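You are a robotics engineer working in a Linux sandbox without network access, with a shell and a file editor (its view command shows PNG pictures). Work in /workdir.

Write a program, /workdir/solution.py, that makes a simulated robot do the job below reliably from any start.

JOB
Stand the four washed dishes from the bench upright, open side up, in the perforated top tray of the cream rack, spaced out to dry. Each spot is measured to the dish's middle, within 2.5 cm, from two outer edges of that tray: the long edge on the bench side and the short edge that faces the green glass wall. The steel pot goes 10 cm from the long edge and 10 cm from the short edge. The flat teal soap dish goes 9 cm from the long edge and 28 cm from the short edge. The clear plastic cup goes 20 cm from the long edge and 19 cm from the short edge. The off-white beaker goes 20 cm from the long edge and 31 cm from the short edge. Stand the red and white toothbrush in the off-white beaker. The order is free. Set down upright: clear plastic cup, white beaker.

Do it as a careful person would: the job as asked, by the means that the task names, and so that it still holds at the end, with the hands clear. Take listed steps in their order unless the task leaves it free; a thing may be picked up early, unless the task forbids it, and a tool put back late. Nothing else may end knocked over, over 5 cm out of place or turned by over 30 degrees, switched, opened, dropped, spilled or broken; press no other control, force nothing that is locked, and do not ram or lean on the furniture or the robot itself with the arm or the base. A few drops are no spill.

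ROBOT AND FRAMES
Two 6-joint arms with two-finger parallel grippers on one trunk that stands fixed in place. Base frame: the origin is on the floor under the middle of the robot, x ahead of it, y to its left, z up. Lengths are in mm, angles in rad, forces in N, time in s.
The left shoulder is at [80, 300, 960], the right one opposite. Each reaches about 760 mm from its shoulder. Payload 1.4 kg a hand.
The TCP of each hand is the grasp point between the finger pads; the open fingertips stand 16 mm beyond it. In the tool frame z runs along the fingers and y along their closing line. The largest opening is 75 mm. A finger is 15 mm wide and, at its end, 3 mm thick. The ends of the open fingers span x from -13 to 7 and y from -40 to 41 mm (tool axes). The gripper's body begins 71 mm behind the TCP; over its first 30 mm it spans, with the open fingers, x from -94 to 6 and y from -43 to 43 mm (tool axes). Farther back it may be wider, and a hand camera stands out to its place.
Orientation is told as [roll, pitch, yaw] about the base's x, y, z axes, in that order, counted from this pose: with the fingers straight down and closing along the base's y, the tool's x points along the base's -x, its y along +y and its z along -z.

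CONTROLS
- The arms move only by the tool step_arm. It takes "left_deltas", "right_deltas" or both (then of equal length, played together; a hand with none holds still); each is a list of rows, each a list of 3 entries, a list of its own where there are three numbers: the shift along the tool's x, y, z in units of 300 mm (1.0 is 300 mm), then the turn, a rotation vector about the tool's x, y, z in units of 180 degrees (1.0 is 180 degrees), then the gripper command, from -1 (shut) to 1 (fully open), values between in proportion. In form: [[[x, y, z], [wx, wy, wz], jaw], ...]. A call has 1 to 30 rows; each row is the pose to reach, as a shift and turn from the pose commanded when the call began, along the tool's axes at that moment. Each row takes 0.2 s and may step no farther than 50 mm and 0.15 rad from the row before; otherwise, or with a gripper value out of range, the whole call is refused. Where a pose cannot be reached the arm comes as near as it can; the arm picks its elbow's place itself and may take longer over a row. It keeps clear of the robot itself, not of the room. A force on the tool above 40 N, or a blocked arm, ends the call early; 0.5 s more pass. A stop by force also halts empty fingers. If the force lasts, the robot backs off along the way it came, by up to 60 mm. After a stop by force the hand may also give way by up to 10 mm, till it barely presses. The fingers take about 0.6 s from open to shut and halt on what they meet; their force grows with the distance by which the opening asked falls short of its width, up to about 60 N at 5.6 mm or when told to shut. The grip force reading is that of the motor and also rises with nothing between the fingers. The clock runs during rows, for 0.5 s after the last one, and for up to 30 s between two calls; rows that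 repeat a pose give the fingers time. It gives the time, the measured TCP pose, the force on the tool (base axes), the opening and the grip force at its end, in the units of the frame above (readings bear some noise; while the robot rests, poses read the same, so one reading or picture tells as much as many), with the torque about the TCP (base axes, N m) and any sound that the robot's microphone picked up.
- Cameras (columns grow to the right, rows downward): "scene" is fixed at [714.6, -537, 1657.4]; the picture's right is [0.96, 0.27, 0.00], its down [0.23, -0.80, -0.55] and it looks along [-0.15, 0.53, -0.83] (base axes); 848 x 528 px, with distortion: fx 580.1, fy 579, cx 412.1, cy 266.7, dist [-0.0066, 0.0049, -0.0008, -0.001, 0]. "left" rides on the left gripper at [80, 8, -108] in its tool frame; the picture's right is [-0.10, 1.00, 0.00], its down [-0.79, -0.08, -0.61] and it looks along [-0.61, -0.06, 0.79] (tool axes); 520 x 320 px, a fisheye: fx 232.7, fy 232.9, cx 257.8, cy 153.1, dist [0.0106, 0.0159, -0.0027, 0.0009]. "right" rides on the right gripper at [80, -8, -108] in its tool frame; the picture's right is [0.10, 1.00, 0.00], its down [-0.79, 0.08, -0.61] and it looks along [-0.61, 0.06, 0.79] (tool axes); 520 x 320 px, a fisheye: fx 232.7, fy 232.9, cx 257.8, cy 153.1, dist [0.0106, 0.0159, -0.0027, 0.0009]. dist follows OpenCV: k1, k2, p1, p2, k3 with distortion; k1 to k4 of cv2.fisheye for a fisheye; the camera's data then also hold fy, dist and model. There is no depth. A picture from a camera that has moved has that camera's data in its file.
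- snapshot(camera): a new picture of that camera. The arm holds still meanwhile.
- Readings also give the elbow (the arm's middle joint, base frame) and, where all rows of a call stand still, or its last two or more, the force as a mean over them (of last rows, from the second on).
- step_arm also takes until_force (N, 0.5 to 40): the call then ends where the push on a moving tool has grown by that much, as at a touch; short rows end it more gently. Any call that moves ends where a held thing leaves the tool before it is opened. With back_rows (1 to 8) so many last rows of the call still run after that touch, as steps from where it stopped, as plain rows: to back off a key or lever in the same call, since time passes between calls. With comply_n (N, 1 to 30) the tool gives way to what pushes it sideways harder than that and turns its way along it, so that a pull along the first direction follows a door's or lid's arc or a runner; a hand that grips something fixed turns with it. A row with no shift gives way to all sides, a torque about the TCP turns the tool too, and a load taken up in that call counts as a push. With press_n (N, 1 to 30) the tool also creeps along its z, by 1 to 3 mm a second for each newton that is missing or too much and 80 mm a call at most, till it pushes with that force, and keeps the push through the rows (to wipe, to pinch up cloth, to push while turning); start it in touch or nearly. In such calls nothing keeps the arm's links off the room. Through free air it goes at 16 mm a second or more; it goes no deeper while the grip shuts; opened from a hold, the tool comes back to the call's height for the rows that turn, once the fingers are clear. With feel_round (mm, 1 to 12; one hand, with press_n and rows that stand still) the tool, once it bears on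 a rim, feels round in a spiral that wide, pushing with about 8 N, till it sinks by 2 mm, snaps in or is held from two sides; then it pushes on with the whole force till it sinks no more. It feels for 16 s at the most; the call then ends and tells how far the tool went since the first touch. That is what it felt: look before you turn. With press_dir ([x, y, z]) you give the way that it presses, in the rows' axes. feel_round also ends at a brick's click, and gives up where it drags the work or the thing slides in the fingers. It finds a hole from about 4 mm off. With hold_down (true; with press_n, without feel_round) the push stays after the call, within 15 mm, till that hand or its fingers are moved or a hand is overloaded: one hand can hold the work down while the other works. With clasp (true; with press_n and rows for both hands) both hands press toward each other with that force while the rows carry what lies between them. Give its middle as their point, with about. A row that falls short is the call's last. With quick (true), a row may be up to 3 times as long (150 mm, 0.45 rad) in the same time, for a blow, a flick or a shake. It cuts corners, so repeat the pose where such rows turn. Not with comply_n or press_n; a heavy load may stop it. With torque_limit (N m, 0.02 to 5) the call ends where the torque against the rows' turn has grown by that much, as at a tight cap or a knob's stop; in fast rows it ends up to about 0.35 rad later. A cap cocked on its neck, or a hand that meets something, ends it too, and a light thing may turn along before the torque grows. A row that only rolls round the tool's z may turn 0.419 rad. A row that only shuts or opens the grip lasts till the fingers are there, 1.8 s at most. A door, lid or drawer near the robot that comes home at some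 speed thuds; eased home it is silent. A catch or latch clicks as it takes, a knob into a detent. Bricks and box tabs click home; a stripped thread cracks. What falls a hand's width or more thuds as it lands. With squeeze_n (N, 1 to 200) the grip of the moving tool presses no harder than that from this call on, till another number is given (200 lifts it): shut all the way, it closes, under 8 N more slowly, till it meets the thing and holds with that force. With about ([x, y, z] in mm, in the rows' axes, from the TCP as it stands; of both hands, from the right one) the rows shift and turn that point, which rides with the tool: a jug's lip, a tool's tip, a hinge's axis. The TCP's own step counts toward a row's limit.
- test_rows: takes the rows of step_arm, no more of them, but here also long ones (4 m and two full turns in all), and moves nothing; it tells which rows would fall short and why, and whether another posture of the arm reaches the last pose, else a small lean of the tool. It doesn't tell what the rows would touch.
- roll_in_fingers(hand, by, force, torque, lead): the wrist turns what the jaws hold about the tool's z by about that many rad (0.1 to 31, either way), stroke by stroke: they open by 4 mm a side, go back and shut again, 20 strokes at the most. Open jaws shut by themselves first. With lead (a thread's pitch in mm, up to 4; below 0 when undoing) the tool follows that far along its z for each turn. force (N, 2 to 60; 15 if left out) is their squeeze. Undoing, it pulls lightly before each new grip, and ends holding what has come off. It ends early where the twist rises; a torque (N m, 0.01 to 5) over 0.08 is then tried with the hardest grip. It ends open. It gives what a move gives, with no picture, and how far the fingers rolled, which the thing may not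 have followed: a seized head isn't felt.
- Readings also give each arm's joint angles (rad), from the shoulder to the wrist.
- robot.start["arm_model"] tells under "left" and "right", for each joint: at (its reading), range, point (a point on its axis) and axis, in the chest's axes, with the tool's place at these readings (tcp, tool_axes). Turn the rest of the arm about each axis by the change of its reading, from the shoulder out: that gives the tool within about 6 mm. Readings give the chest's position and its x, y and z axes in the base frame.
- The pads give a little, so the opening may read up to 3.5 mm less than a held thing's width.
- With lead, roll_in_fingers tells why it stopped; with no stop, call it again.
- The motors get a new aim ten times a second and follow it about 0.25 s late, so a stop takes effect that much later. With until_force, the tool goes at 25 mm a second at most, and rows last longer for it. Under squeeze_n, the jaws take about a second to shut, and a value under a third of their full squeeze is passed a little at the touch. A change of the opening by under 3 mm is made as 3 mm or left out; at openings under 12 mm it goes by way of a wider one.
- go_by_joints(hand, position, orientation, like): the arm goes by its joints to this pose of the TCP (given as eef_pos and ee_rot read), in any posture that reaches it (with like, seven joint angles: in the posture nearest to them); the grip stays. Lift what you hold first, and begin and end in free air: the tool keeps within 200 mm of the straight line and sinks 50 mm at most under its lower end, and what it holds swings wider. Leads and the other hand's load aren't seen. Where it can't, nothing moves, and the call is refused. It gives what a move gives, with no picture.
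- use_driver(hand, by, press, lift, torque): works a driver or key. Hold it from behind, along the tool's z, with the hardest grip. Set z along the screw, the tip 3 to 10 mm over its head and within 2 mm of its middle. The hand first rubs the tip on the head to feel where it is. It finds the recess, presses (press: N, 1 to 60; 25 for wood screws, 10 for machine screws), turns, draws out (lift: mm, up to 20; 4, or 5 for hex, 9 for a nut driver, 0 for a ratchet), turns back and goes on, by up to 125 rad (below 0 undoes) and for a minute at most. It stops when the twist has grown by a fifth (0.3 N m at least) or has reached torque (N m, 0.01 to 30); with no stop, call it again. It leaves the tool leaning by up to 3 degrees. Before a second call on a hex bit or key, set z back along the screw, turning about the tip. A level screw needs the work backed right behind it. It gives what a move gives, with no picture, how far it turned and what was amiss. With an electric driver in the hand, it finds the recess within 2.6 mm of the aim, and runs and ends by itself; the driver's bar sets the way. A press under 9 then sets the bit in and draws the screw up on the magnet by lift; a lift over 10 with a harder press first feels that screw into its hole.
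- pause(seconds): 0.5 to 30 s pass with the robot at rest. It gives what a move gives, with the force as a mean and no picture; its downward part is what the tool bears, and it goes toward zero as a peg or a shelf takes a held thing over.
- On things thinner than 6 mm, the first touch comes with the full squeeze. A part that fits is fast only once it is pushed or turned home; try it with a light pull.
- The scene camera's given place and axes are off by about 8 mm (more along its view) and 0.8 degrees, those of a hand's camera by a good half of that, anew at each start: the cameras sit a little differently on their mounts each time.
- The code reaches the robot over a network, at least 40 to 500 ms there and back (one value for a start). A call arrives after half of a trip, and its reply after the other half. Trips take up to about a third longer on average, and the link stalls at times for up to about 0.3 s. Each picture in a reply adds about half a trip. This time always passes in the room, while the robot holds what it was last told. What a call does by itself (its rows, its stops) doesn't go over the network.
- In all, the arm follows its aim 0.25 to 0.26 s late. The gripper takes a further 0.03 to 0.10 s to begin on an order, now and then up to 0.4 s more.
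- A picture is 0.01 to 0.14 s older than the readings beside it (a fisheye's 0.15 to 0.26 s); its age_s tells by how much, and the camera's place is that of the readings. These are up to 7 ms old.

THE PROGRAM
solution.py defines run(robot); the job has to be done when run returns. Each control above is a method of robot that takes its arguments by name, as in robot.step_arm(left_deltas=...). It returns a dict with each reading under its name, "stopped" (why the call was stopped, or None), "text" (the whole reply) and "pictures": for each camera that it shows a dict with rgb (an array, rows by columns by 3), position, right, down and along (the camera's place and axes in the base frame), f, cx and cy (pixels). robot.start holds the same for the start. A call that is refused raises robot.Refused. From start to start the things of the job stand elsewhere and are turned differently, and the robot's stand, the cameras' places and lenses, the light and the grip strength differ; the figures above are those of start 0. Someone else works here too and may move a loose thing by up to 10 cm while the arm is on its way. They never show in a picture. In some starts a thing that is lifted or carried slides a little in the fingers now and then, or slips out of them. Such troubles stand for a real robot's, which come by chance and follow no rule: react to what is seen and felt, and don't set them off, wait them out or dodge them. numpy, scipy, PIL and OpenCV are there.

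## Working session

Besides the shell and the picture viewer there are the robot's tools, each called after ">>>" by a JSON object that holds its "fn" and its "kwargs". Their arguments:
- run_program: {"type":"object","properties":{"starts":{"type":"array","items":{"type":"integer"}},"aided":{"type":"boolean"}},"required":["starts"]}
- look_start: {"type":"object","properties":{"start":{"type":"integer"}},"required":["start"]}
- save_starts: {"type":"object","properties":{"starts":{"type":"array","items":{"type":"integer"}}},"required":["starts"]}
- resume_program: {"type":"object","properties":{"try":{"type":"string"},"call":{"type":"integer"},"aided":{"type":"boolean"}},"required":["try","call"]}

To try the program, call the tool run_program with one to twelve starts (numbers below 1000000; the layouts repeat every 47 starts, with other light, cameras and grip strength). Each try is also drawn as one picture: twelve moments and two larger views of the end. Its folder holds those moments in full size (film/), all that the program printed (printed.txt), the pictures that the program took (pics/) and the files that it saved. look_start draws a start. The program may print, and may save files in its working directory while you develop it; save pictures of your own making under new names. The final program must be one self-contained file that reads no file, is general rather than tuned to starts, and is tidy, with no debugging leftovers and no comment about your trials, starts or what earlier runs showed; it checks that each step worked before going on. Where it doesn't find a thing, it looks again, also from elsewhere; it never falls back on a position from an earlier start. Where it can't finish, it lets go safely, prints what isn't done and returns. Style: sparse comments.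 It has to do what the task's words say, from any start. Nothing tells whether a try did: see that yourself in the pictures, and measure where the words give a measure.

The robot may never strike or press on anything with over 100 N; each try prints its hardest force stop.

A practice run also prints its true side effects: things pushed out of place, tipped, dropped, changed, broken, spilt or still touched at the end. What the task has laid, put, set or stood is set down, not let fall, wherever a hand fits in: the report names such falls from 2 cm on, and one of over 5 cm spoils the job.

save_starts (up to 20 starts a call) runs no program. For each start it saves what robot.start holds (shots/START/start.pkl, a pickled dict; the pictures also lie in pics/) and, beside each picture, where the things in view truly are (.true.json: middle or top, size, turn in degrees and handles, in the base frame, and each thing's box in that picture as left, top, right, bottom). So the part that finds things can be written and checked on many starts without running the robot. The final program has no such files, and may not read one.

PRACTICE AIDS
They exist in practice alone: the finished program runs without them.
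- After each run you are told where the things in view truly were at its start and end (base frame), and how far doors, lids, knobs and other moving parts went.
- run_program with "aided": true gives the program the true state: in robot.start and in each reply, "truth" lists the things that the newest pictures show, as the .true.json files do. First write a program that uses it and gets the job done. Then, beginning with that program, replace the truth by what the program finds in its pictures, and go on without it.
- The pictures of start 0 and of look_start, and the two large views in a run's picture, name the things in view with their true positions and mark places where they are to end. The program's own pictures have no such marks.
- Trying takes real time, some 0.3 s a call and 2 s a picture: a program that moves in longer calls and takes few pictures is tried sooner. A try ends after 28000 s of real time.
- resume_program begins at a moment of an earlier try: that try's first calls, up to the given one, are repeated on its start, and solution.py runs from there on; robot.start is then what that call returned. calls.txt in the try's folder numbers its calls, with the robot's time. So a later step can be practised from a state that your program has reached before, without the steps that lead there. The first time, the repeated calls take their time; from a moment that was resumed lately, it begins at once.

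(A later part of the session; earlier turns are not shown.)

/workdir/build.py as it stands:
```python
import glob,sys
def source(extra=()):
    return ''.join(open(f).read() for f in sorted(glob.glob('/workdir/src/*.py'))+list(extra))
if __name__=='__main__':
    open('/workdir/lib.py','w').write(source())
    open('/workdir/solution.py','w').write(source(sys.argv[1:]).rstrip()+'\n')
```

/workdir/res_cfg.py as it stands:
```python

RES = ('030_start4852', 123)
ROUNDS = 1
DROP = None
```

```bash
cd /workdir && cat src/e_arm* src/f_room* src/g_grasps*
```

```text
# ---------------------------------------------------------------- moving an arm

class Setback(Exception):
    """A step did not work out; the job goes on from a fresh look."""


class Moved(Setback):
    """A thing is no longer where it was."""


HOME = np.array([0, 0.466, 1.628, 1.045, 0, 0])
PADS = np.array([[-5.0, -40, -12], [-5, 40, -12]])
FRICTION = np.radians([0.14, 0.2, 0.25, 0.22, 0.2, 0.2])
FRICTION_PER_TORQUE = np.radians([0, 0.05, 0.03, 0.05, 0, 0])


def gravity_torques(side, q):
    frames = link_frames(side, q)
    out = np.stack([np.cos(q[..., 0]), np.sin(q[..., 0]), 0 * q[..., 0]], -1)
    shoulder, elbow, end, _, hand = ((origin(frame) * out).sum(-1) / 100
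                                     for frame in frames[:-1] + (frames[-1] @ shift(-40, 0, -110),))
    return np.stack([0 * hand, 1.2 * elbow + 0.9 * end + hand - 3.1 * shoulder, 0.9 * end + hand - 1.9 * elbow,
                     hand - end, 0 * hand, 0 * hand], -1)


def joint_errors(side, q, errors):
    """Six offsets, and three joints that flex under gravity."""
    return errors[:6] + np.r_[0, errors[6:9], 0, 0] * gravity_torques(side, q)


def readings(side, q, errors):
    """What the joints read at these true angles.

    The readings leave out the shift that the errors give the tool at home, as far as 0.1 rad of any joint can do that.
    """
    at_home = origin(forward(side, HOME + joint_errors(side, HOME, errors)) - forward(side, HOME)) + errors[15:]
    tool = forward(side, q)
    amends = solve_joints(side, shift(at_home) @ tool) - solve_joints(side, tool)
    return q - joint_errors(side, q, errors) + amends * 0.1 / np.maximum(abs(amends).max(-1, keepdims=True), 0.1)


class Arm:
    """One arm, moved in true joint angles. Its commands lead the aim by the joints' friction and by their sag."""

    def __init__(self, robot, name, side):
        self.robot, self.name, self.side = robot, name, side
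        self.reading = robot.start
        self.errors = self.usual_errors = np.r_[[0] * 6, 0.0004, 0.00115, 0.00115, [0] * 6, 2.9, -1.8 * side, 0]
        view = View(robot.start["pictures"][name])
        self.given_mount = inverse(self.read_pose()) @ view.pose
        fingers = fit([view.at(self.given_mount)], Fingers(), np.eye(4), (3, 3, 6, 0.006, 0.006, 0.006),
                      pivot=self.given_mount, firmness=0.08).pose
        self.pads_in_view = apply(inverse(self.given_mount) @ fingers, PADS)
        self.opening, self.load = OPEN, None
        self.lead, self.sag = np.zeros(6), np.zeros(6)
        self.command = self.read_aim = solve_joints(side, self.read_pose())

    def read_pose(self):
        pose = shift(self.reading[self.name + "_eef_pos"])
        pose[:3, :3] = Rotation.from_euler("xyz", self.reading[self.name + "_ee_rot"]).as_matrix()
        return pose @ FINGERS_DOWN

    def true_joints(self, read):
        true = read
        for _ in range(6):
            true = true + read - self.read_joints(true)
        return true

    def read_joints(self, true):
        return readings(self.side, true, self.errors)

    @property
    def aim(self):
        return self.true_joints(self.read_aim)

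    @property
    def joints(self):
        return self.true_joints(solve_joints(self.side, self.read_pose()))

    @property
    def tool(self):
        return forward(self.side, self.joints)

    @property
    def miss(self):
        return origin(self.tool) - origin(forward(self.side, self.aim))

    @property
    def mount(self):
        return self.given_mount @ twist(self.errors[9:15])

    @property
    def gap(self):
        return self.reading[self.name + "_finger_gap"]

    def margin(self, q):
        """The angle left to the nearest joint limit."""
        read = self.read_joints(q)
        return np.minimum(np.minimum(read - JOINT_LOW, JOINT_HIGH - read).min(-1), (q - JOINT_LOW)[..., 2])

    def friction(self):
        return FRICTION + FRICTION_PER_TORQUE * abs(gravity_torques(self.side, self.read_aim))

    def joint_miss(self):
        """The turn of the joints that makes up for the miss, damped for when the arm is nearly straight."""
        back, weights = inverse(self.tool), np.repeat([1, 200], 3)
        slopes = untwist(back @ forward(self.side, self.joints + 1e-3 * np.eye(6))) * weights / 1e-3
        wanted = untwist(back @ forward(self.side, self.aim)) * weights
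        return np.linalg.solve(slopes @ slopes.T + 45 ** 2 * np.eye(6), slopes @ wanted)

    def look(self):
        view = View(self.robot.snapshot(camera=self.name)["pictures"][self.name])
        view.joints = solve_joints(self.side, view.pose @ inverse(self.given_mount))
        view.tool = forward(self.side, self.true_joints(view.joints))
        view.pose = view.tool @ self.mount
        return view.hide(placed(view.tool, hand_balls(self.side, self.gap, camera=False)), 0.5)

    def send(self, commands, openings, **options):
        for first in range(0, len(commands), 30):
            part = commands[first:first + 30]
            steps = untwist(inverse(forward(self.side, self.command)) @ forward(self.side, part))
            rows = [[(step[:3] / 300).tolist(), (step[3:] / np.pi).tolist(), float(2 * opening / OPEN - 1)]
                    for step, opening in zip(steps, openings[first:])]
            try:
                self.reading = self.robot.step_arm(**{self.name + "_deltas": rows}, **options)
            except self.robot.Refused as refusal:
                self.stay()
                raise Setback(f"a move of the {self.name} arm was refused: {refusal}")
            self.command = part[-1]
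            expected = forward(self.side, self.command - self.lead - self.sag)
            if self.reading["stopped"] or norm(origin(self.read_pose()) - origin(expected)) > 40:
                self.stay()
                self.command = self.read_aim
                if "left the tool" in (self.reading["stopped"] or ""):
                    self.load = None
                raise Setback(f"the {self.name} arm was stopped: {self.reading['stopped'] or 'it fell short'}")

    def stay(self):
        """Take the place where the tool has got to as the aim."""
        self.read_aim = solve_joints(self.side, self.read_pose())

    def follow(self, path, pace=36.0, correct=True):
        """Go through these joint angles by at most pace mm a row, making up for the last miss unless in touch."""
        if correct:
            if self.miss[Z] > 13:
                self.stay()
                raise Setback(f"the {self.name} arm is held up by something")
            error = self.joint_miss()
            lead = np.clip(self.lead + error, -self.friction(), self.friction())
            self.lead, self.sag = lead, np.clip(self.sag + self.lead + error - lead, -0.06, 0.06)
        commands = [self.command]
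        for aim in np.clip(self.read_joints(np.array(path)), JOINT_LOW - 0.04, JOINT_HIGH + 0.04):
            change, self.read_aim = aim - self.read_aim, aim
            self.lead = np.clip(self.lead + 2 * change, -self.friction(), self.friction())
            commands.append(np.clip(aim + self.lead + self.sag, JOINT_LOW - 0.06, JOINT_HIGH + 0.06))
        poses = forward(self.side, np.array(commands))
        steps = untwist(inverse(poses[:-1]) @ poses[1:])
        effort = np.r_[0, np.cumsum(np.maximum(norm(steps[:, :3]), 280 * norm(steps[:, 3:])) / pace + 1e-6)]
        marks = np.linspace(0, effort[-1], int(effort[-1]) + 2)[1:]
        self.send(np.stack([np.interp(marks, effort, column) for column in np.transpose(commands)], -1),
                  np.full(len(marks), self.opening))

    def settle(self, tolerance=2.0):
        for _ in range(3):
            if norm(self.miss) > tolerance:
                self.follow([self.aim], 5)

    def glide(self, tool, pace=12.0, correct=True):
        """Move the tool to this pose on a straight line."""
        start = forward(self.side, self.aim)
        path = solve_joints(self.side, start @ twist(np.linspace(0, 1, 9)[1:, None] * untwist(inverse(start) @ tool)))
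        if self.margin(path).min() < -0.2 or norm(origin(forward(self.side, path[-1])) - origin(tool)) > 8:
            raise Setback(f"the {self.name} arm cannot reach that far")
        self.follow(path, pace, correct)

    def touch_down(self, tool, beyond):
        """Come down to this pose, and up to so much lower, until the tool is held up."""
        self.glide(shift(0, 0, 7) @ tool, 8)
        touched_early = 8 < self.miss[Z] < 22
        if not touched_early:
            self.settle()
            for depth in np.arange(0, beyond + 0.1, 3.5):
                self.glide(shift(0, 0, -depth) @ tool, 4, correct=False)
                if self.miss[Z] > 3.5:
                    break
        self.stay()
        self.follow([self.aim], correct=False)

    def grip(self, opening, rows=1, **options):
        self.opening = opening
        self.send(np.tile(self.command, (rows, 1)), np.linspace(min(self.gap, OPEN), opening, rows + 1)[1:], **options)


# ---------------------------------------------------------------- keeping clear

def box_distance(points, low, high):
    outside = np.maximum(low - points, points - high)
    return norm(np.maximum(outside, 0)) + np.minimum(outside.max(-1), 0)


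def clearance(balls, tray, things, sink=0.0):
    """The least room round each set of balls. Sink lowers bench and tray for fingertips and for what they hold."""
    room = np.full(balls.shape[:-1], 60.0)
    near = balls[..., Z] - balls[..., 3] < max([900] + [pose[Z, 3] + 2 * thing.size for thing, pose in things.items()]) + 60
    points, radius = balls[near][:, :3], balls[near][:, 3]
    local = apply(inverse(tray), points) + [0, 0, TRAY_Z]
    across, height = abs(local[:, :2]), local[:, Z]
    edge = (across - TRAY_HALF).max(1)
    fence = np.minimum(abs(edge) - 5, norm(across - (TRAY_HALF - 16)) - 15)
    floors = np.minimum(np.hypot(np.maximum(BENCH_EDGE - local[:, X], 0), np.maximum(height - BENCH_Z, 0))
                        + np.minimum(height - BENCH_Z, 0), np.maximum(edge, height - TRAY_Z))
    distances = [floors + sink * (radius < 10),
                 np.hypot(np.maximum(fence, 0), np.maximum(height - RIM_Z, 0)) + np.minimum(np.maximum(fence, height - RIM_Z), 0),
                 box_distance(points, [-60, -425, 0], [178, 425, 872])]
    distances += [thing.distance(apply(inverse(pose), points)) for thing, pose in things.items()]
    room[near] = np.min(distances, 0) - radius
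    return room.min(-1)


def route(arm, goal, tray, things):
    """A path in joint space that keeps clear. The load stays low and level, with room to slide in the fingers."""
    load, share = arm.load, np.linspace(0, 1, 25)
    margin = 22 if load and load[0].size < OPEN / 2 else 30
    line = arm.aim + share[:, None] * (goal - arm.aim)
    arcs = np.sin(np.pi * share[:, None] * [1, 2, 3])
    scale = np.array([0.5, 0.7, 0.8, 1.2, 1, 1]) / np.array([[1], [2], [3]])

    def room(q):
        balls = arm_balls(arm.side, q, max(arm.gap, arm.opening))
        if load:
            balls = np.concatenate([balls, placed(shift(0, 0, -15) @ forward(arm.side, q) @ load[1], load[0].balls)], -2)
        return clearance(balls, tray, things)

    ends = room(line[[0, -1]])
    wanted = np.minimum(margin, np.minimum(ends[0] + 120 * share, ends[1] + 120 * (1 - share)))
    limit = min(0, arm.margin(line[[0, -1]]).min())

    def cost(bends):
        q = line + arcs @ (bends * scale)
        total = (np.maximum(wanted - room(q), 0) ** 2).sum(1) / 40 + 30 * (bends ** 2).sum((1, 2))
        if load:
            carried = forward(arm.side, q) @ load[1]
            total += carried[..., Z, 3].mean(1) / 10 + 30 * (1 - carried[..., Z, Z]).mean(1) * (load[0] is not BRUSH)
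        return total + 500 * np.maximum(limit - arm.margin(q), 0).sum(1)

    random = np.random.default_rng(0)
    best = np.zeros((1, 3, 6))
    if load or (room(line) < wanted - 1e-6).any():
        for step in range(14):
            a, b, c = best[random.integers(len(best), size=(3, 50))]
            trials = np.vstack([best, a + 0.5 * (b - c) + 0.2 * 0.78 ** step * random.normal(size=a.shape)])
            best = trials[np.argsort(cost(trials))[:6]]
    path = line + arcs @ (best[0] * scale)
    if (room(path) < np.minimum(wanted - 12, 6)).any() or arm.margin(path).min() < limit - 0.03:
        raise Setback(f"there is no clear way for the {arm.name} arm")
    return path[1:]


# ---------------------------------------------------------------- choosing a grasp

BACK_OFF, LIFT, HOVER = 55.0, 32.0, 46.0

# Ways to take a thing. In its frame: the tool on arrival, and once the shutting fingers have lined the thing up.
# A grasp that is not firm only serves to bring the thing to where a firm one can take it.
Grasps = collections.namedtuple("Grasps", "arrival shut opening width cost firm", defaults=[True])
Plan = collections.namedtuple("Plan", "thing arm arrival held opening width firm")


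def leaning(tilt, depth):
    """The tool leaning toward -x, with the lowest corner of its fingertips this far below the origin."""
    return shift(-8 * np.sin(tilt), 0, TIP * np.cos(tilt) + 7 * abs(np.sin(tilt)) - depth) @ turn(Y, -tilt) @ FINGERS_DOWN


def brush_grasps(opening):
    along, tilt, askew, flip = grid([-78, -70, -40, -28, -15, 10], np.radians(np.arange(-50, 51, 2.5)),
                                    np.radians(np.arange(-30, 31, 10)), [0, np.pi]).T
    at = shift(along, 0, 0) @ turn(Z, flip)
    return Grasps(at @ turn(Z, askew) @ leaning(tilt, 0), at @ leaning(tilt, 0), opening, 6,
                  12 * askew ** 2 + abs(along + 30) / 20 + 3 * (along < -60) + 2 * (along < -70) + (34 - opening) / 3)


def brush_hooks():
    """The shut fingertips on the toothbrush's neck, to pull it by its head. They lean sideways to reach far."""
    yaw, lean, rise, side = np.radians(grid(np.arange(-40, 41, 10), [30, 38, 46, 54], [0, 9, 18], [-90, 90])).T
    first, last = (shift(-52, 0, BRUSH.height + 4) @ turn(Z, yaw) @ turn(Y, -angle) @ turn(Z, side) @ leaning(0, 0)
                   for angle in (lean, lean - rise))
    return Grasps(first, last, 0, 0, 7 + 6 * yaw ** 2 + lean, False)


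def outside_grasps(tub, shortfalls, firm, steepest=75):
    yaw, tilt, depth, short = grid(np.radians(np.arange(0, 360, 10)), np.radians(np.arange(-steepest, steepest + 1, 5)),
                                   [31, 22, 13], shortfalls).T
    poses = backed_off(shift(0, 0, tub.height - depth) @ turn(Z, yaw) @ turn(Y, -tilt) @ FINGERS_DOWN, short)
    return Grasps(poses, poses, OPEN, 2 * tub.radius(tub.height - 10),
                  tilt ** 2 + (31 - depth) ** 2 / 110 + short ** 2 / 30, firm)


def rim_grasps(tub):
    index, tilt, askew, flip = grid(np.arange(36), np.radians(np.arange(-60, 61, 10)),
                                    np.radians(np.arange(0, 51, 10) if tub.height < tub.size else [0]), [0, np.pi]).T
    depth = min(tub.height - 6, 0.42 * tub.size)
    points, outward = (part[index.astype(int)] for part in
                       tub.ring(36, tub.radius(tub.height - depth / 2) - tub.lip / 2, tub.height - depth / 2))
    wall = shift(points) @ turn(Z, np.arctan2(outward[:, Y], outward[:, X]) - np.pi / 2) @ turn(X, -tub.flare)
    hand = turn(Z, flip) @ leaning(tilt, depth / 2)
    corner = (not tub.is_round) * abs(outward[:, X] * outward[:, Y])
    lever = norm(points[:, :2]) / 40 + abs(np.cross(points, outward)[:, Z]) / 10
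    return Grasps(wall @ turn(X, -askew) @ hand, wall @ hand, 20 + depth, tub.lip,
                  1.5 * tilt ** 2 + 10 * askew + 12 * corner + lever + 3 * (tub.size < OPEN / 2))


def grasps(thing, pose):
    if thing is BRUSH:
        return [brush_grasps(34), brush_grasps(20), brush_hooks()]
    if thing.size > OPEN / 2:
        return [rim_grasps(thing)]
    loose = outside_grasps(thing, [16, 20, 24], False) if upright(pose) else outside_grasps(thing, [1], False, 135)
    return [outside_grasps(thing, [1, 6, 12], True), rim_grasps(thing), loose]


def goal_pose(thing, tray):
    return tray @ shift(TRAY_HALF[X] - thing.spot[0], thing.spot[1] - TRAY_HALF[Y], 0)


def destinations(thing, tray, things):
    """Poses in which the thing may be let go, the poses just before them, and their costs."""
    yaws = np.radians(np.arange(0, 360, 10))
    if thing is not BRUSH:
        poses = goal_pose(thing, tray) @ turn(Z, yaws)
        return poses, shift(0, 0, HOVER) @ poses, 0 * yaws
    yaw, lean, spin = grid(yaws[::3], np.radians([7, 16]), yaws[::2]).T
    poses = brush_in(things[BEAKER], yaw, lean, spin)
    tips = apply(poses, np.array([[87, 0, BRUSH.axis_z]]))[:, 0]
    return poses, shift(origin(things[BEAKER]) + [0, 0, BEAKER.height + 34] - tips) @ poses, 6 * lean


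def stopovers(thing, pose, tool, tray):
    """Destinations for a thing that is to be taken anew: nearer to the hand, or turned if it lies on its side."""
    if upright(pose):
        way, distances = tool[:3, Z] * [-1, -1, 0], np.array([65, 50, 35, 20])
        poses, costs = shift(np.outer(distances, way / (norm(way) + 0.01))) @ pose, 17 - distances / 5
    else:
        x, y, yaw = grid([245, 270, 295], np.arange(-150, 301, 30), np.radians([-130, -110, 110, 130])).T
        lying = turn(Z, -np.arctan2(pose[Y, Z], pose[X, Z])) @ shift(-apply(pose, thing.anchor[None])[0]) @ pose
        poses = tray @ shift(x, y, 0) @ turn(Z, yaw) @ lying
        poses[:, Z, 3] = BENCH_Z + thing.foot
        costs = 8 + norm(origin(poses) - origin(pose)) / 60
    on_bench = origin(inverse(tray) @ poses)[:, X] > BENCH_EDGE + 35
    return poses, shift(0, 0, LIFT) @ poses, np.where(on_bench | over_tray(pose, tray), costs, np.inf)


def hand_cost(arm, tools, gap, tray, things, extra=None):
    """For each row of tool poses: a cost that grows as joints near their limits and the hand nears things."""
    q = solve_joints(arm.side, tools)
    margin = arm.margin(q).min(1)
    cost = np.where(margin > 0.02, np.maximum(0.25 - margin, 0) * 12, np.inf)
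    for part in np.array_split(np.flatnonzero(margin > 0.02), 1 + len(q) // 400):
        room = clearance(arm_balls(arm.side, q[part], gap), tray, things, sink=30).min(1, initial=60)
        if extra:
            room = np.minimum(room, extra(part))
        cost[part] += np.where(room > 3, np.maximum(22 - room, 0) ** 2 / 40, np.inf)
    return cost


def backed_off(tool, distance):
    return tool @ shift(0, 0, -np.asarray(distance, float))


def retreat(thing):
    """How far the hand backs off after letting go: the toothbrush needs room to settle in the beaker."""
    return 2 * BACK_OFF if thing is BRUSH else BACK_OFF


def pick_costs(arm, thing, pose, arrival, opening, tray, others):
    tools = backed_off((pose @ arrival)[:, None], [0, 15, 35, BACK_OFF])

    def round_thing(part):
        balls = placed(inverse(pose) @ tools[part], hand_balls(arm.side, opening))
        return 3 * (thing.distance(balls[..., :3], hollow=True) - balls[..., 3]).min((1, 2))

    return hand_cost(arm, tools, opening, tray, others, round_thing)


def best_place(plan, held, tray, things):
    """The cheapest destination for a thing that sits in the hand like this: its cost and its two poses."""
    thing, grip = plan.thing, inverse(held)
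    others = beside = bystanders(things, thing)
    ends, overs, costs = (destinations(thing, tray, others) if plan.firm
                          else stopovers(thing, things[thing], things[thing] @ grip, tray))
    final = ends @ grip
    tools = np.stack([final, overs @ grip, backed_off(final, 25), backed_off(final, retreat(thing))], 1)
    if thing is BRUSH and plan.firm:
        costs = costs + 2.5 + 9 * (ends[:, :2, X] * final[:, :2, Z]).sum(1)
        beside = {other: pose for other, pose in others.items() if other is not BEAKER}

    def round_load(part):
        return 10 + clearance(placed(ends[part], thing.balls), tray, beside, sink=40)

    costs = costs + hand_cost(plan.arm, tools, plan.opening, tray, others, round_load)
    return costs.min(), ends[costs.argmin()], overs[costs.argmin()]


def stands(brush):
    return brush is not None and brush[Z, X] < -0.7


def bystanders(things, thing):
    """What stays where it is while this thing is carried."""
    riders = (BEAKER, BRUSH) if thing is BEAKER and stands(things.get(BRUSH)) else (thing,)
    return {other: pose for other, pose in things.items() if other not in riders}


def choose_grasp(arms, thing, tray, things, failed):
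    """The cheapest plan for taking the thing to its place, or None. Grasps like the failed ones cost more."""
    others = {other: pose for other, pose in things.items() if other is not thing}
    best, bound = None, np.inf
    for ways, arm in itertools.product(grasps(thing, things[thing]), arms):
        costs = ways.cost + pick_costs(arm, thing, things[thing], ways.arrival, ways.opening, tray, others)
        for plan in failed:
            if plan.thing is thing and plan.arm is arm:
                costs = costs + 4 * (norm(untwist(plan.held @ ways.shut) / np.repeat([12, 0.3], 3)) < 1)
        for i in np.argsort(costs)[:60]:
            if costs[i] >= bound:
                break
            plan = Plan(thing, arm, ways.arrival[i], inverse(ways.shut[i]), ways.opening, ways.width, ways.firm)
            cost = costs[i] + best_place(plan, plan.held, tray, things)[0]
            if cost < bound:
                best, bound = plan, cost
    return best
```

```bash
cd /workdir && cat src/h_calibration*; cat src/i_job* | head -c 22000
```

```text
# ---------------------------------------------------------------- calibration

# An arm's errors: its joints' offsets, their flex, the twist of the camera on its mount, the tool's shift at home.
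ERROR_SPREAD = np.r_[[0.008] * 3, 0.05, 0.04, 0.04, 0.0006, 0.0004, 0.0003, 3, 3, 6, [0.006] * 3, [1.5] * 3]


def viewpoints(arm, target, tray, things):
    """Postures from which the hand's camera sees the target well, each as unlike the earlier ones as can be."""
    q = np.random.default_rng(1).uniform([-1.2, -0.7, 0.7, 0, -1, -1.7], [1.2, 1, 2.6, 1.35, 1, 1.7], (60000, 6))
    camera = forward(arm.side, q) @ arm.mount
    middle = origin(inverse(camera) @ target)
    reach = norm(middle)
    q = q[(middle @ [0, -0.3, 0.954] > 0.95 * reach) & (reach < 350) & (camera[:, Z, 3] - TRAY_Z > 0.66 * reach)]
    q = q[clearance(arm_balls(arm.side, q, OPEN), tray, things) > 35]
    apart = -norm(q - q.sum(0) / max(len(q), 1))
    for count in range(len(q)):
        chosen = q[apart.argmax()]
        yield chosen
        distance = norm((q - chosen) * [2, 2, 2, 1, 1, 0.6])
        apart = np.minimum(apart, distance) if count else distance


def adjust(arms, tray, sights):
    """Fit the arms' errors and the tray's pose to the cameras' poses over the tray; gives that pose."""
    spread = np.r_[15, 15, 0.02, ERROR_SPREAD, ERROR_SPREAD]
    usual = np.r_[0, 0, 0, arms[0].usual_errors, arms[1].usual_errors]

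    def moved(values):
        return tray @ shift(values[0], values[1], 0) @ turn(Z, values[2])

    def misfit(values):
        parts = [(values - usual) / spread]
        for arm, errors in zip(arms, values[3:].reshape(2, -1)):
            mount = arm.given_mount @ twist(errors[9:15])
            parts.append((apply(inverse(mount), PADS) - arm.pads_in_view).ravel() / 0.6)
            if sights[arm]:
                q, seen = map(np.array, zip(*sights[arm]))
                true = solve_joints(arm.side, moved(values) @ seen @ inverse(mount))
                read, expected = forward(arm.side, np.array([q, readings(arm.side, true, errors)])) @ mount
                parts.append((untwist(inverse(expected) @ read) / np.repeat([1.3, 0.0045], 3)).ravel())
        return np.concatenate(parts)

    values = least_squares(misfit, np.r_[0, 0, 0, arms[0].errors, arms[1].errors], loss="soft_l1", f_scale=2,
                           x_scale=spread, ftol=1e-4).x
    arms[0].errors, arms[1].errors = values[3:].reshape(2, -1)
    return moved(values)


# ---------------------------------------------------------------- the job

FOUND = 0.25
CLEAR_FIT = {DISH: 0.46, CUP: 0.31, BEAKER: 0.33, BRUSH: 0.45, POT: 0.33}
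ROUNDS = 22
BRUSH_SWEEP = Tub("the room that the toothbrush may lean into", 165, 68, 0, 0, None, None, None)


class Job:
    def __init__(self, robot):
        self.robot = robot
        self.arms = [Arm(robot, "left", 1), Arm(robot, "right", -1)]
        self.scene = self.first_scene = self.without_arms(View(robot.start["pictures"]["scene"]))
        self.tray = None
        self.things, self.missing, self.lost = {}, list(THINGS), set()
        self.doubts, self.failed = [], []
        self.alarms, self.tries = collections.Counter(), collections.Counter()
        self.strict = True

    def without_arms(self, view):
        for arm in self.arms:
            view.hide(arm_balls(arm.side, arm.joints, arm.gap, upper_arm=True), 8)
        return view

    def look(self):
        view = View(self.robot.snapshot(camera="scene")["pictures"]["scene"]).at(self.scene.pose)
        return self.without_arms(view)

    def obstacles(self):
        things = {**self.things, **(UNSEEN if set(self.missing) - self.lost else {})}
        if stands(things.get(BRUSH)):
            things[BRUSH_SWEEP] = things[BEAKER]
        return things

    def park(self, arm):
        """Draw the arm aside, to where it hides least of the tray and the bench."""
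        area = apply(self.tray, grid(np.arange(-130, 480, 20), np.arange(-300, 440, 20), [0, 50]))
        postures = np.array([(arm.side * swing, *rest, 0, 0) for swing in (0.6, 0.9, 1.2)
                             for rest in ((-0.1, 1.75, 1.1), (-0.5, 2.15, 0.9))])
        blank = copy.copy(self.scene)

        def hidden(q):
            blank.clear = np.ones_like(self.scene.clear)
            return (~blank.hide(arm_balls(arm.side, q, OPEN, upper_arm=True), 8).sees(area)).sum() + 20 * abs(q[0])

        goal = min(postures, key=hidden)
        if abs(goal - arm.aim).max() > 0.1:
            try:
                path = route(arm, goal, self.tray, self.obstacles())
            except Setback:
                path = [arm.aim - [0, 0.35, 0, 0, 0, 0], goal]
            arm.follow(path)

    def views(self, arm, target, count):
        for q in itertools.islice(viewpoints(arm, target, self.tray, self.obstacles()), count):
            with contextlib.suppress(Setback):
                arm.follow(route(arm, q, self.tray, self.obstacles()))
                yield arm.look()

    def calibrate(self):
        self.tray = find_tray(self.scene)
        for arm in self.arms:
            arm.follow([arm.aim - [0, 0.35, 0, 0, 0, 0]])
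        for swing in (0.6, 1.2):
            if self.tray is None:
                for arm in self.arms:
                    arm.follow([np.r_[arm.side * swing, arm.aim[1:]]])
                self.scene = self.look()
                self.tray = find_tray(self.scene)
        if self.tray is None:
            raise Setback("the rack's tray is nowhere to be seen")
        for arm in self.arms:
            self.park(arm)
        rough, sights = self.tray, {arm: [] for arm in self.arms}
        for arm in self.arms:
            for view in self.views(arm, self.tray, 14):
                found = register(view, self.tray)
                if found:
                    sights[arm].append((view.joints, found[0]))
                    self.tray = adjust(self.arms, rough, sights)
                if len(sights[arm]) == 7:
                    break
            self.park(arm)
        view = self.look()
        found = register(view, rough) or register(self.scene, rough)
        if not found or min(map(len, sights.values())) < 3:
            raise Setback("the cameras cannot make out the tray's holes")
        self.scene = self.first_scene = view.at(self.tray @ found[0])

    def doubted(self, thing, pose):
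        """How often the hand's camera has failed to find the thing at this place."""
        return sum(other is thing and norm(origin(pose) - origin(place)) < 12 for other, place in self.doubts)

    def locate(self, views, thing, stayed):
        """The likeliest pose of the thing in these pictures, or None. Stayed: merit and pose where it last was."""
        def credit(merit, pose):
            return merit - 0.07 * self.doubted(thing, pose)

        tipped = thing in self.things and credit(*stayed) < FOUND + 0.1
        results = [stayed] + [result for view in views for result in sightings(view, thing, self.tray, tipped)]
        for i, (merit, pose) in enumerate(results):
            if len(views) > 1 and merit > FOUND and self.surprising(thing, pose):
                results[i] = agreed_merit(views, thing, pose, self.tray), pose
        merit, pose = max(results, key=lambda result: credit(*result))
        return pose if merit > FOUND else None

    def surprising(self, thing, pose):
        """Whether the thing would have to have been knocked or dropped to get there."""
        last = self.things.get(thing, pose)
        stayed = upright(pose) == upright(last) and norm(origin(pose) - origin(last)) < 15
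        if (stayed and not self.doubted(thing, pose)) or (thing is BRUSH and stands(pose)):
            return False
        return not upright(pose) or over_tray(pose, self.tray) or over_tray(last, self.tray)

    def find(self, *views):
        """Look for the missing things, first for those that seem to be where they last were.

        Gives the surprising poses that only one picture speaks for.
        """
        view, hints = views[0], []
        stayed = {thing: (0, self.tray) for thing in self.missing}
        for thing in set(self.missing) & set(self.things):
            last = self.things[thing]
            tint = ground_tint(view, thing, self.tray, over_tray(last, self.tray))
            if thing is BRUSH and stands(last):
                merit, pose = standing_brush(view, tint, self.things[BEAKER])
            else:
                merit, pose = rate(view, thing, tint, settled(thing, last, self.tray))
            stayed[thing] = 1.25 * merit, pose
        for thing in sorted(self.missing, key=lambda thing: (stayed[thing][0] < FOUND + 0.1, thing is CUP, thing is BRUSH)):
            rests = [copy.copy(view) for view in views]
            for rest, other in itertools.product(rests, set(THINGS) - {BRUSH, *self.missing}):
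                rest.hide_thing(other, self.things[other])
            pose = self.locate(rests, thing, stayed[thing])
            if pose is not None and len(views) == 1 and self.surprising(thing, pose):
                hints.append(pose)
                self.lost.discard(thing)
            elif pose is not None:
                self.things[thing] = pose
                self.missing.remove(thing)
        return hints

    def survey(self):
        """Find all things with the scene camera, and those that it misses with the hands' cameras."""
        view = self.look()
        view.compare(self.first_scene)
        if unchanged(self.scene, view, apply(self.tray, on_floor(HOLES))) < 0.3:
            moved = find_tray(view)
            self.tray = self.tray if moved is None else moved
        self.scene, self.missing = view, list(THINGS)
        hints = self.find(view)
        places = hints + [self.things[thing] for thing in self.missing if thing in self.things]
        for place in places + list(self.tray @ shift([0, 300, 300, 300], [0, 50, -200, 300], 0)):
            arm = self.arms[int(place[Y, 3] < 0)]
            if set(self.missing) - self.lost:
                for view in self.views(arm, place, 1):
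                    self.find(view, self.scene)
                self.park(arm)
        self.lost = set(self.missing)

    def watch(self, arm, scene):
        """Make sure in this scene picture that the things are still where they were."""
        things = self.things
        if arm.load:
            scene.hide_thing(arm.load[0], arm.tool @ arm.load[1])
            things = bystanders(things, arm.load[0])
        for thing, pose in things.items():
            needed = 0.4 - 0.1 * self.alarms[thing]
            if thing not in self.missing and unchanged(self.scene, scene, apply(pose, thing.balls[:, :3])) < needed:
                self.alarms[thing] += 1
                self.missing.append(thing)
                raise Moved(f"the {thing.name} has been moved")

    def facing(self, view, thing, pose):
        return view.facing(apply(pose, thing.anchor[None])[0], self.tray, bystanders(self.things, thing))

    def travel(self, arm, tool):
        path = route(arm, solve_joints(arm.side, tool), self.tray, bystanders(self.things, arm.load and arm.load[0]))
        arm.follow(path[:18], 22 if arm.load else 36)
        arm.follow(path[18:], 20 if arm.load else 30)

    def approach(self, plan):
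        """Bring the open fingers round the thing, taking its pose anew on the way in."""
        arm, thing = plan.arm, plan.thing
        arm.opening = plan.opening
        self.travel(arm, backed_off(self.things[thing] @ plan.arrival, BACK_OFF))
        for distance in (30, 12):
            pose, hand, scene = self.things[thing], arm.look(), self.look()
            self.watch(arm, scene)
            views = [self.facing(view, thing, pose) for view in ((hand, scene) if thing is BRUSH else (hand,))]
            spread = on_ground(thing, pose, 3.5, 2 if thing is BRUSH else 3.5)
            found = fit(views, thing, pose, spread)
            if not upright(pose):
                other = fit(views, thing, end_for_end(thing, pose, self.tray), spread)
                if other.quality > found.quality + 0.04:
                    self.things[thing] = other.pose
                    raise Moved(f"the {thing.name} lies the other way round")
            if found.seen > 12 and found.quality < CLEAR_FIT[thing] * 0.75 ** self.doubted(thing, pose):
                self.doubts.append((thing, pose))
                raise Moved(f"the {thing.name} is not where it seemed to be")
            self.things[thing] = found.pose
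            tool = found.pose @ plan.arrival
            arm.glide(backed_off(tool, distance))
        if thing is BRUSH:
            arm.touch_down(tool, 7 if plan.firm else 14)
        else:
            arm.settle()
            arm.glide(tool, 5)
            arm.settle(3)

    def lift(self, plan):
        arm, thing = plan.arm, plan.thing
        arm.grip(0, squeeze_n=thing.squeeze)
        if not max(plan.width - 6, 0.5) < arm.gap < plan.width + 12:
            raise Setback(f"the fingers missed the {thing.name}")
        arm.load = thing, plan.held
        arm.stay()
        arm.glide(shift(0, 0, LIFT) @ backed_off(arm.tool, 10), 6, correct=False)
        arm.settle(8)
        self.see_load(arm)

    def see_load(self, arm):
        """Take the load's pose in the hand anew from the pictures."""
        thing, held = arm.load
        hand, scene = arm.look(), self.look()
        tool = hand.tool
        views = [self.facing(view, thing, tool @ held) for view in (hand, scene)]
        spread = np.array([4, 1.5, 4, 0.06, 0.08, 0.06])
        near, far = (fit(views, thing, tool @ held, scale * spread, pivot=tool) for scale in (1, 2.5))
        found = far if far.evidence > near.evidence + 2 else near
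        if found.quality > (0.4 if thing is BRUSH else 0.22):
            now = inverse(tool) @ found.pose
            arm.load = thing, now @ turn(Z, -heading(inverse(held) @ now) * thing.is_round)
        elif self.strict:
            raise Setback(f"the {thing.name} does not sit in the hand as it should")
        self.watch(arm, scene)

    def destination(self, plan):
        """Where to let go of the load, and the pose just before that."""
        cost, end, over = best_place(plan, plan.arm.load[1], self.tray, self.things)
        if not np.isfinite(cost):
            raise Setback(f"the {plan.thing.name} cannot be set down the way it sits in the hand")
        return end, over

    def drag(self, plan):
        """Draw the thing nearer under the fingertips."""
        arm, thing = plan.arm, plan.thing
        sink = arm.tool[Z, 3] - 7 - (self.things[thing] @ plan.arrival)[Z, 3]
        self.things[thing] = best_place(plan, plan.held, self.tray, self.things)[1]
        arm.glide(shift(0, 0, -7) @ arm.tool, 4, correct=False)
        arm.glide(shift(0, 0, sink) @ self.things[thing] @ inverse(plan.held), 6, correct=False)
        arm.stay()
        arm.glide(shift(0, 0, LIFT) @ arm.tool)

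    def set_down(self, plan, end, over):
        arm, thing = plan.arm, plan.thing
        self.travel(arm, over @ inverse(arm.load[1]))
        self.see_load(arm)
        grip = inverse(arm.load[1])
        arm.glide(over @ grip)
        try:
            if thing is BRUSH and stands(end):
                arm.settle()
                arm.glide(shift(0, 0, 40) @ end @ grip, 10)
            arm.touch_down(end @ grip, 10.5)
        except Setback:
            arm.glide(over @ grip, correct=False)
            raise
        self.things[thing], arm.load = end, None
        arm.grip(plan.opening, rows=4)
        arm.glide(backed_off(arm.tool, 25))
        arm.glide(backed_off(forward(arm.side, arm.aim), retreat(thing) - 25), 16)

    def withdraw(self, plan):
        """After a setback: put back what the hand still holds, let go and rise clear."""
        arm, thing = plan.arm, plan.thing
        for attempts_left in (2, 1, 0):
            if arm.load:
                with contextlib.suppress(Setback):
                    arm.follow([arm.aim - [0, 0.05, 0, 0, 0, 0]], 10)
                    self.see_load(arm)
                    end = self.things[thing] if attempts_left else settled(thing, arm.tool @ arm.load[1], self.tray)
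                    self.set_down(plan, end, shift(0, 0, LIFT) @ end)
        arm.load = None
        arm.grip(plan.opening, rows=4)
        arm.stay()
        arm.follow([arm.aim - [0, 0.04, 0, 0, 0, 0]], 10)
        arm.follow([arm.aim + [0, -0.22, 0.12, 0, 0, 0]], 20)

    def fetch(self, plan):
        self.tries[plan.thing] += 1
        self.strict = sum(earlier.thing is plan.thing for earlier in self.failed) < 3
        try:
            self.approach(plan)
            if plan.opening:
                self.lift(plan)
                self.set_down(plan, *self.destination(plan))
            else:
                self.drag(plan)
            if not plan.firm:
                self.failed.append(plan)
        except Setback as setback:
            print(setback)
            if not isinstance(setback, Moved):
                self.failed.append(plan)
            self.strict = False
            self.withdraw(plan)

    def in_place(self, thing, tolerance=18):
        if thing in self.missing:
            return False
        pose = self.things[thing]
        if thing is BRUSH:
            return stands(pose) and BEAKER not in self.missing and upright(self.things[BEAKER])
        return upright(pose) and norm(origin(pose) - origin(goal_pose(thing, self.tray))) < tolerance

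    def next_plan(self):
        for thing in sorted(THINGS, key=lambda thing: self.tries[thing] // 5):
            ready = thing is not BRUSH or self.in_place(BEAKER, 22)
            if ready and thing not in self.missing and not self.in_place(thing) and self.tries[thing] < 10:
                plan = choose_grasp(self.arms, thing, self.tray, self.things, self.failed)
                if plan:
                    return plan
        return None

    def work(self):
        self.calibrate()
        for rounds_left in range(ROUNDS, -1, -1):
            try:
                for arm in self.arms:
                    self.park(arm)
                self.survey()
                plan = rounds_left and self.next_plan()
                if not plan:
                    return
                self.fetch(plan)
            except Setback as setback:
                print(setback)


def run(robot):
    job = Job(robot)
    try:
        job.work()
    except Setback as setback:
        print(setback)
    undone = [thing.name for thing in THINGS if not job.in_place(thing, 23)]
    print("Not in place: " + ", ".join(undone) if undone else "Everything is in place.")
```

```bash
cd /workdir && python3 build.py && grep -n -i "truth\|open(\|pickle" solution.py; wc -l solution.py; python3 -m pyflakes solution.py 2>&1 | head; cp -r src src_033; sed -n 335,432p solution.py
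```

```text
1561 solution.py
python3.13: No module named pyflakes
        """The lattice repeats, so its outermost rows have to tell which hole is which."""
        pose = shift(*step * HOLE_PITCH, 0) @ start @ twist(change)
        floor = on_floor(HOLES)
        at_rim = floor + (origin(pose) - floor) * (RIM_Z - TRAY_Z) / pose[Z, 3]
        visible = view.at(pose).sees(floor) & (abs(at_rim[:, :2]) < TRAY_HALF - 8).all(1)
        hit = np.array([tuple(hole) in found for hole in HOLES - step])
        return hit.sum() - 0.6 * (visible & ~hit).sum(), pose

    steps = [np.array(step) for step in itertools.product(range(-5, 6), repeat=2) if sum(step) % 2 == 0]
    votes, pose = max(map(support, steps), key=lambda result: result[0])
    return (pose, votes) if votes > 60 else None


def find_tray(view):
    """The tray's pose: its x points across the long edge to the bench, its y away from the green wall."""
    area = shift(430, 0, TRAY_Z)
    spots = dark_spots(view, area, 430)[:, :2]
    links = spots[:, None] - spots
    neighbours = abs(norm(links) - 1.41 * HOLE_PITCH) < 1.3
    inner = neighbours.sum(1) >= 4
    if inner.sum() < 20:
        return None
    links = links[inner][neighbours[inner]]
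    yaw = np.angle(-np.exp(4j * np.arctan2(links[:, 1], links[:, 0])).sum()) / 4
    middle = area @ shift(*np.median(spots[inner], 0), 0)
    fits = []
    for quarter in (-1, 0, 1):
        guess = middle @ turn(Z, yaw + quarter * np.pi / 2)
        fit = register(view, guess) if guess[:2, X] @ origin(guess)[:2] > 0 else None
        if fit:
            fits.append(fit)
    if not fits:
        return None
    seen = view.pose @ inverse(max(fits, key=lambda fit: fit[1])[0])
    ray = origin(seen) - origin(view.pose)
    return shift(origin(seen) + ray * (TRAY_Z - seen[Z, 3]) / ray[Z]) @ turn(Z, heading(seen))


# ---------------------------------------------------------------- the things

RUN = 4


class Tub:
    """An open vessel. Its plan is a rectangle (half sides: core) grown by a radius; its origin is under its middle."""

    shading = 1.0

    def __init__(self, name, height, top, foot, lip, spot, tint, squeeze, core=(0, 0), tinted=(0.3, 0.7)):
        self.name, self.height, self.top, self.foot, self.lip = name, height, top, foot, lip
        self.spot, self.tint, self.squeeze, self.core = spot, tint, squeeze, np.array(core, float)
        self.is_round = not any(core)
        self.flare = np.arctan2(top - foot, height)
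        self.anchor = np.array([0, 0, height / 2])
        self.size = top + norm(self.core)
        self.body = np.vstack([self.ring(12, share * self.radius(z), z)[0] for share in tinted
                               for z in (0.3 * height, 0.75 * height)])
        shell = [self.ring(24, self.radius(z) - 3, z)[0] for z in np.linspace(3, height - 3, 2 + int(height > 30))]
        self.balls = np.c_[np.vstack(shell), np.full(24 * len(shell), 3.0)]
        self.rests = turn(Z, np.radians([0] if self.is_round else np.arange(0, 180, 9)))
        on_its_side = shift(-height / 2, 0, foot) @ turn(Y, np.pi / 2 - self.flare)
        self.tipped = turn(Z, np.radians(np.arange(0, 360, 12))) @ on_its_side if height > self.size else []

    def radius(self, z):
        return self.foot + (self.top - self.foot) * np.clip(z / self.height, 0, 1)

    def ring(self, count, radius, z):
        """Points round the vessel and the outward directions there."""
        angle = (np.arange(count) + 0.5) * 2 * np.pi / count
        far = np.stack([np.cos(angle), np.sin(angle)], -1) * (self.core + self.top) * 1.1
        core = np.clip(far, -self.core, self.core)
        outward = (far - core) / norm(far - core)[:, None]
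        return np.c_[core + radius * outward, np.full(count, z)], np.c_[outward, np.zeros(count)]

    def outline(self, eye):
        """Runs of points on the edges seen from the eye, and their directions, in the vessel's frame."""
        rim, outward = (part.reshape(-1, RUN, 3) for part in self.ring(64, self.top, self.height))
        foot = self.ring(64, self.foot, 1.0)[0].reshape(-1, RUN, 3)
        facing = ((eye - rim) * (outward - [0, 0, np.tan(self.flare)])).sum((1, 2)) > 0
        along = np.cross([0, 0, 1], outward)
        if not self.is_round:
            near = ((eye - rim) * outward).sum((1, 2)) > 0
            outer = np.where(near[:, None, None], rim - [0, 0, 4], rim - [0, 0, 1.5])
            return np.vstack([outer, rim - self.lip * outward - [0, 0, 1]]), np.vstack([along, along])
        into, under = eye[Z] > self.height, eye[Z] < 0
        points = [(rim - into * facing[:, None, None] * self.lip * outward)[facing | into], foot[facing | under]]
        directions = [along[facing | into], along[facing | under]]
        grazing = self.foot + eye[Z] * np.tan(self.flare)
        if norm(eye[:2]) > 1.05 * abs(grazing):
            for sign in (-1, 1):
                angle = np.arctan2(eye[Y], eye[X]) + sign * np.arccos(grazing / norm(eye[:2]))
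                z = np.linspace(0.1, 0.92, 3 * RUN) * self.height
                side = np.stack([self.radius(z) * np.cos(angle), self.radius(z) * np.sin(angle), z], -1)
                points.append(side.reshape(-1, RUN, 3))
                directions.append(np.gradient(side, axis=0).reshape(-1, RUN, 3))
        return np.vstack(points), np.vstack(directions)

    def distance(self, points, hollow=False):
```

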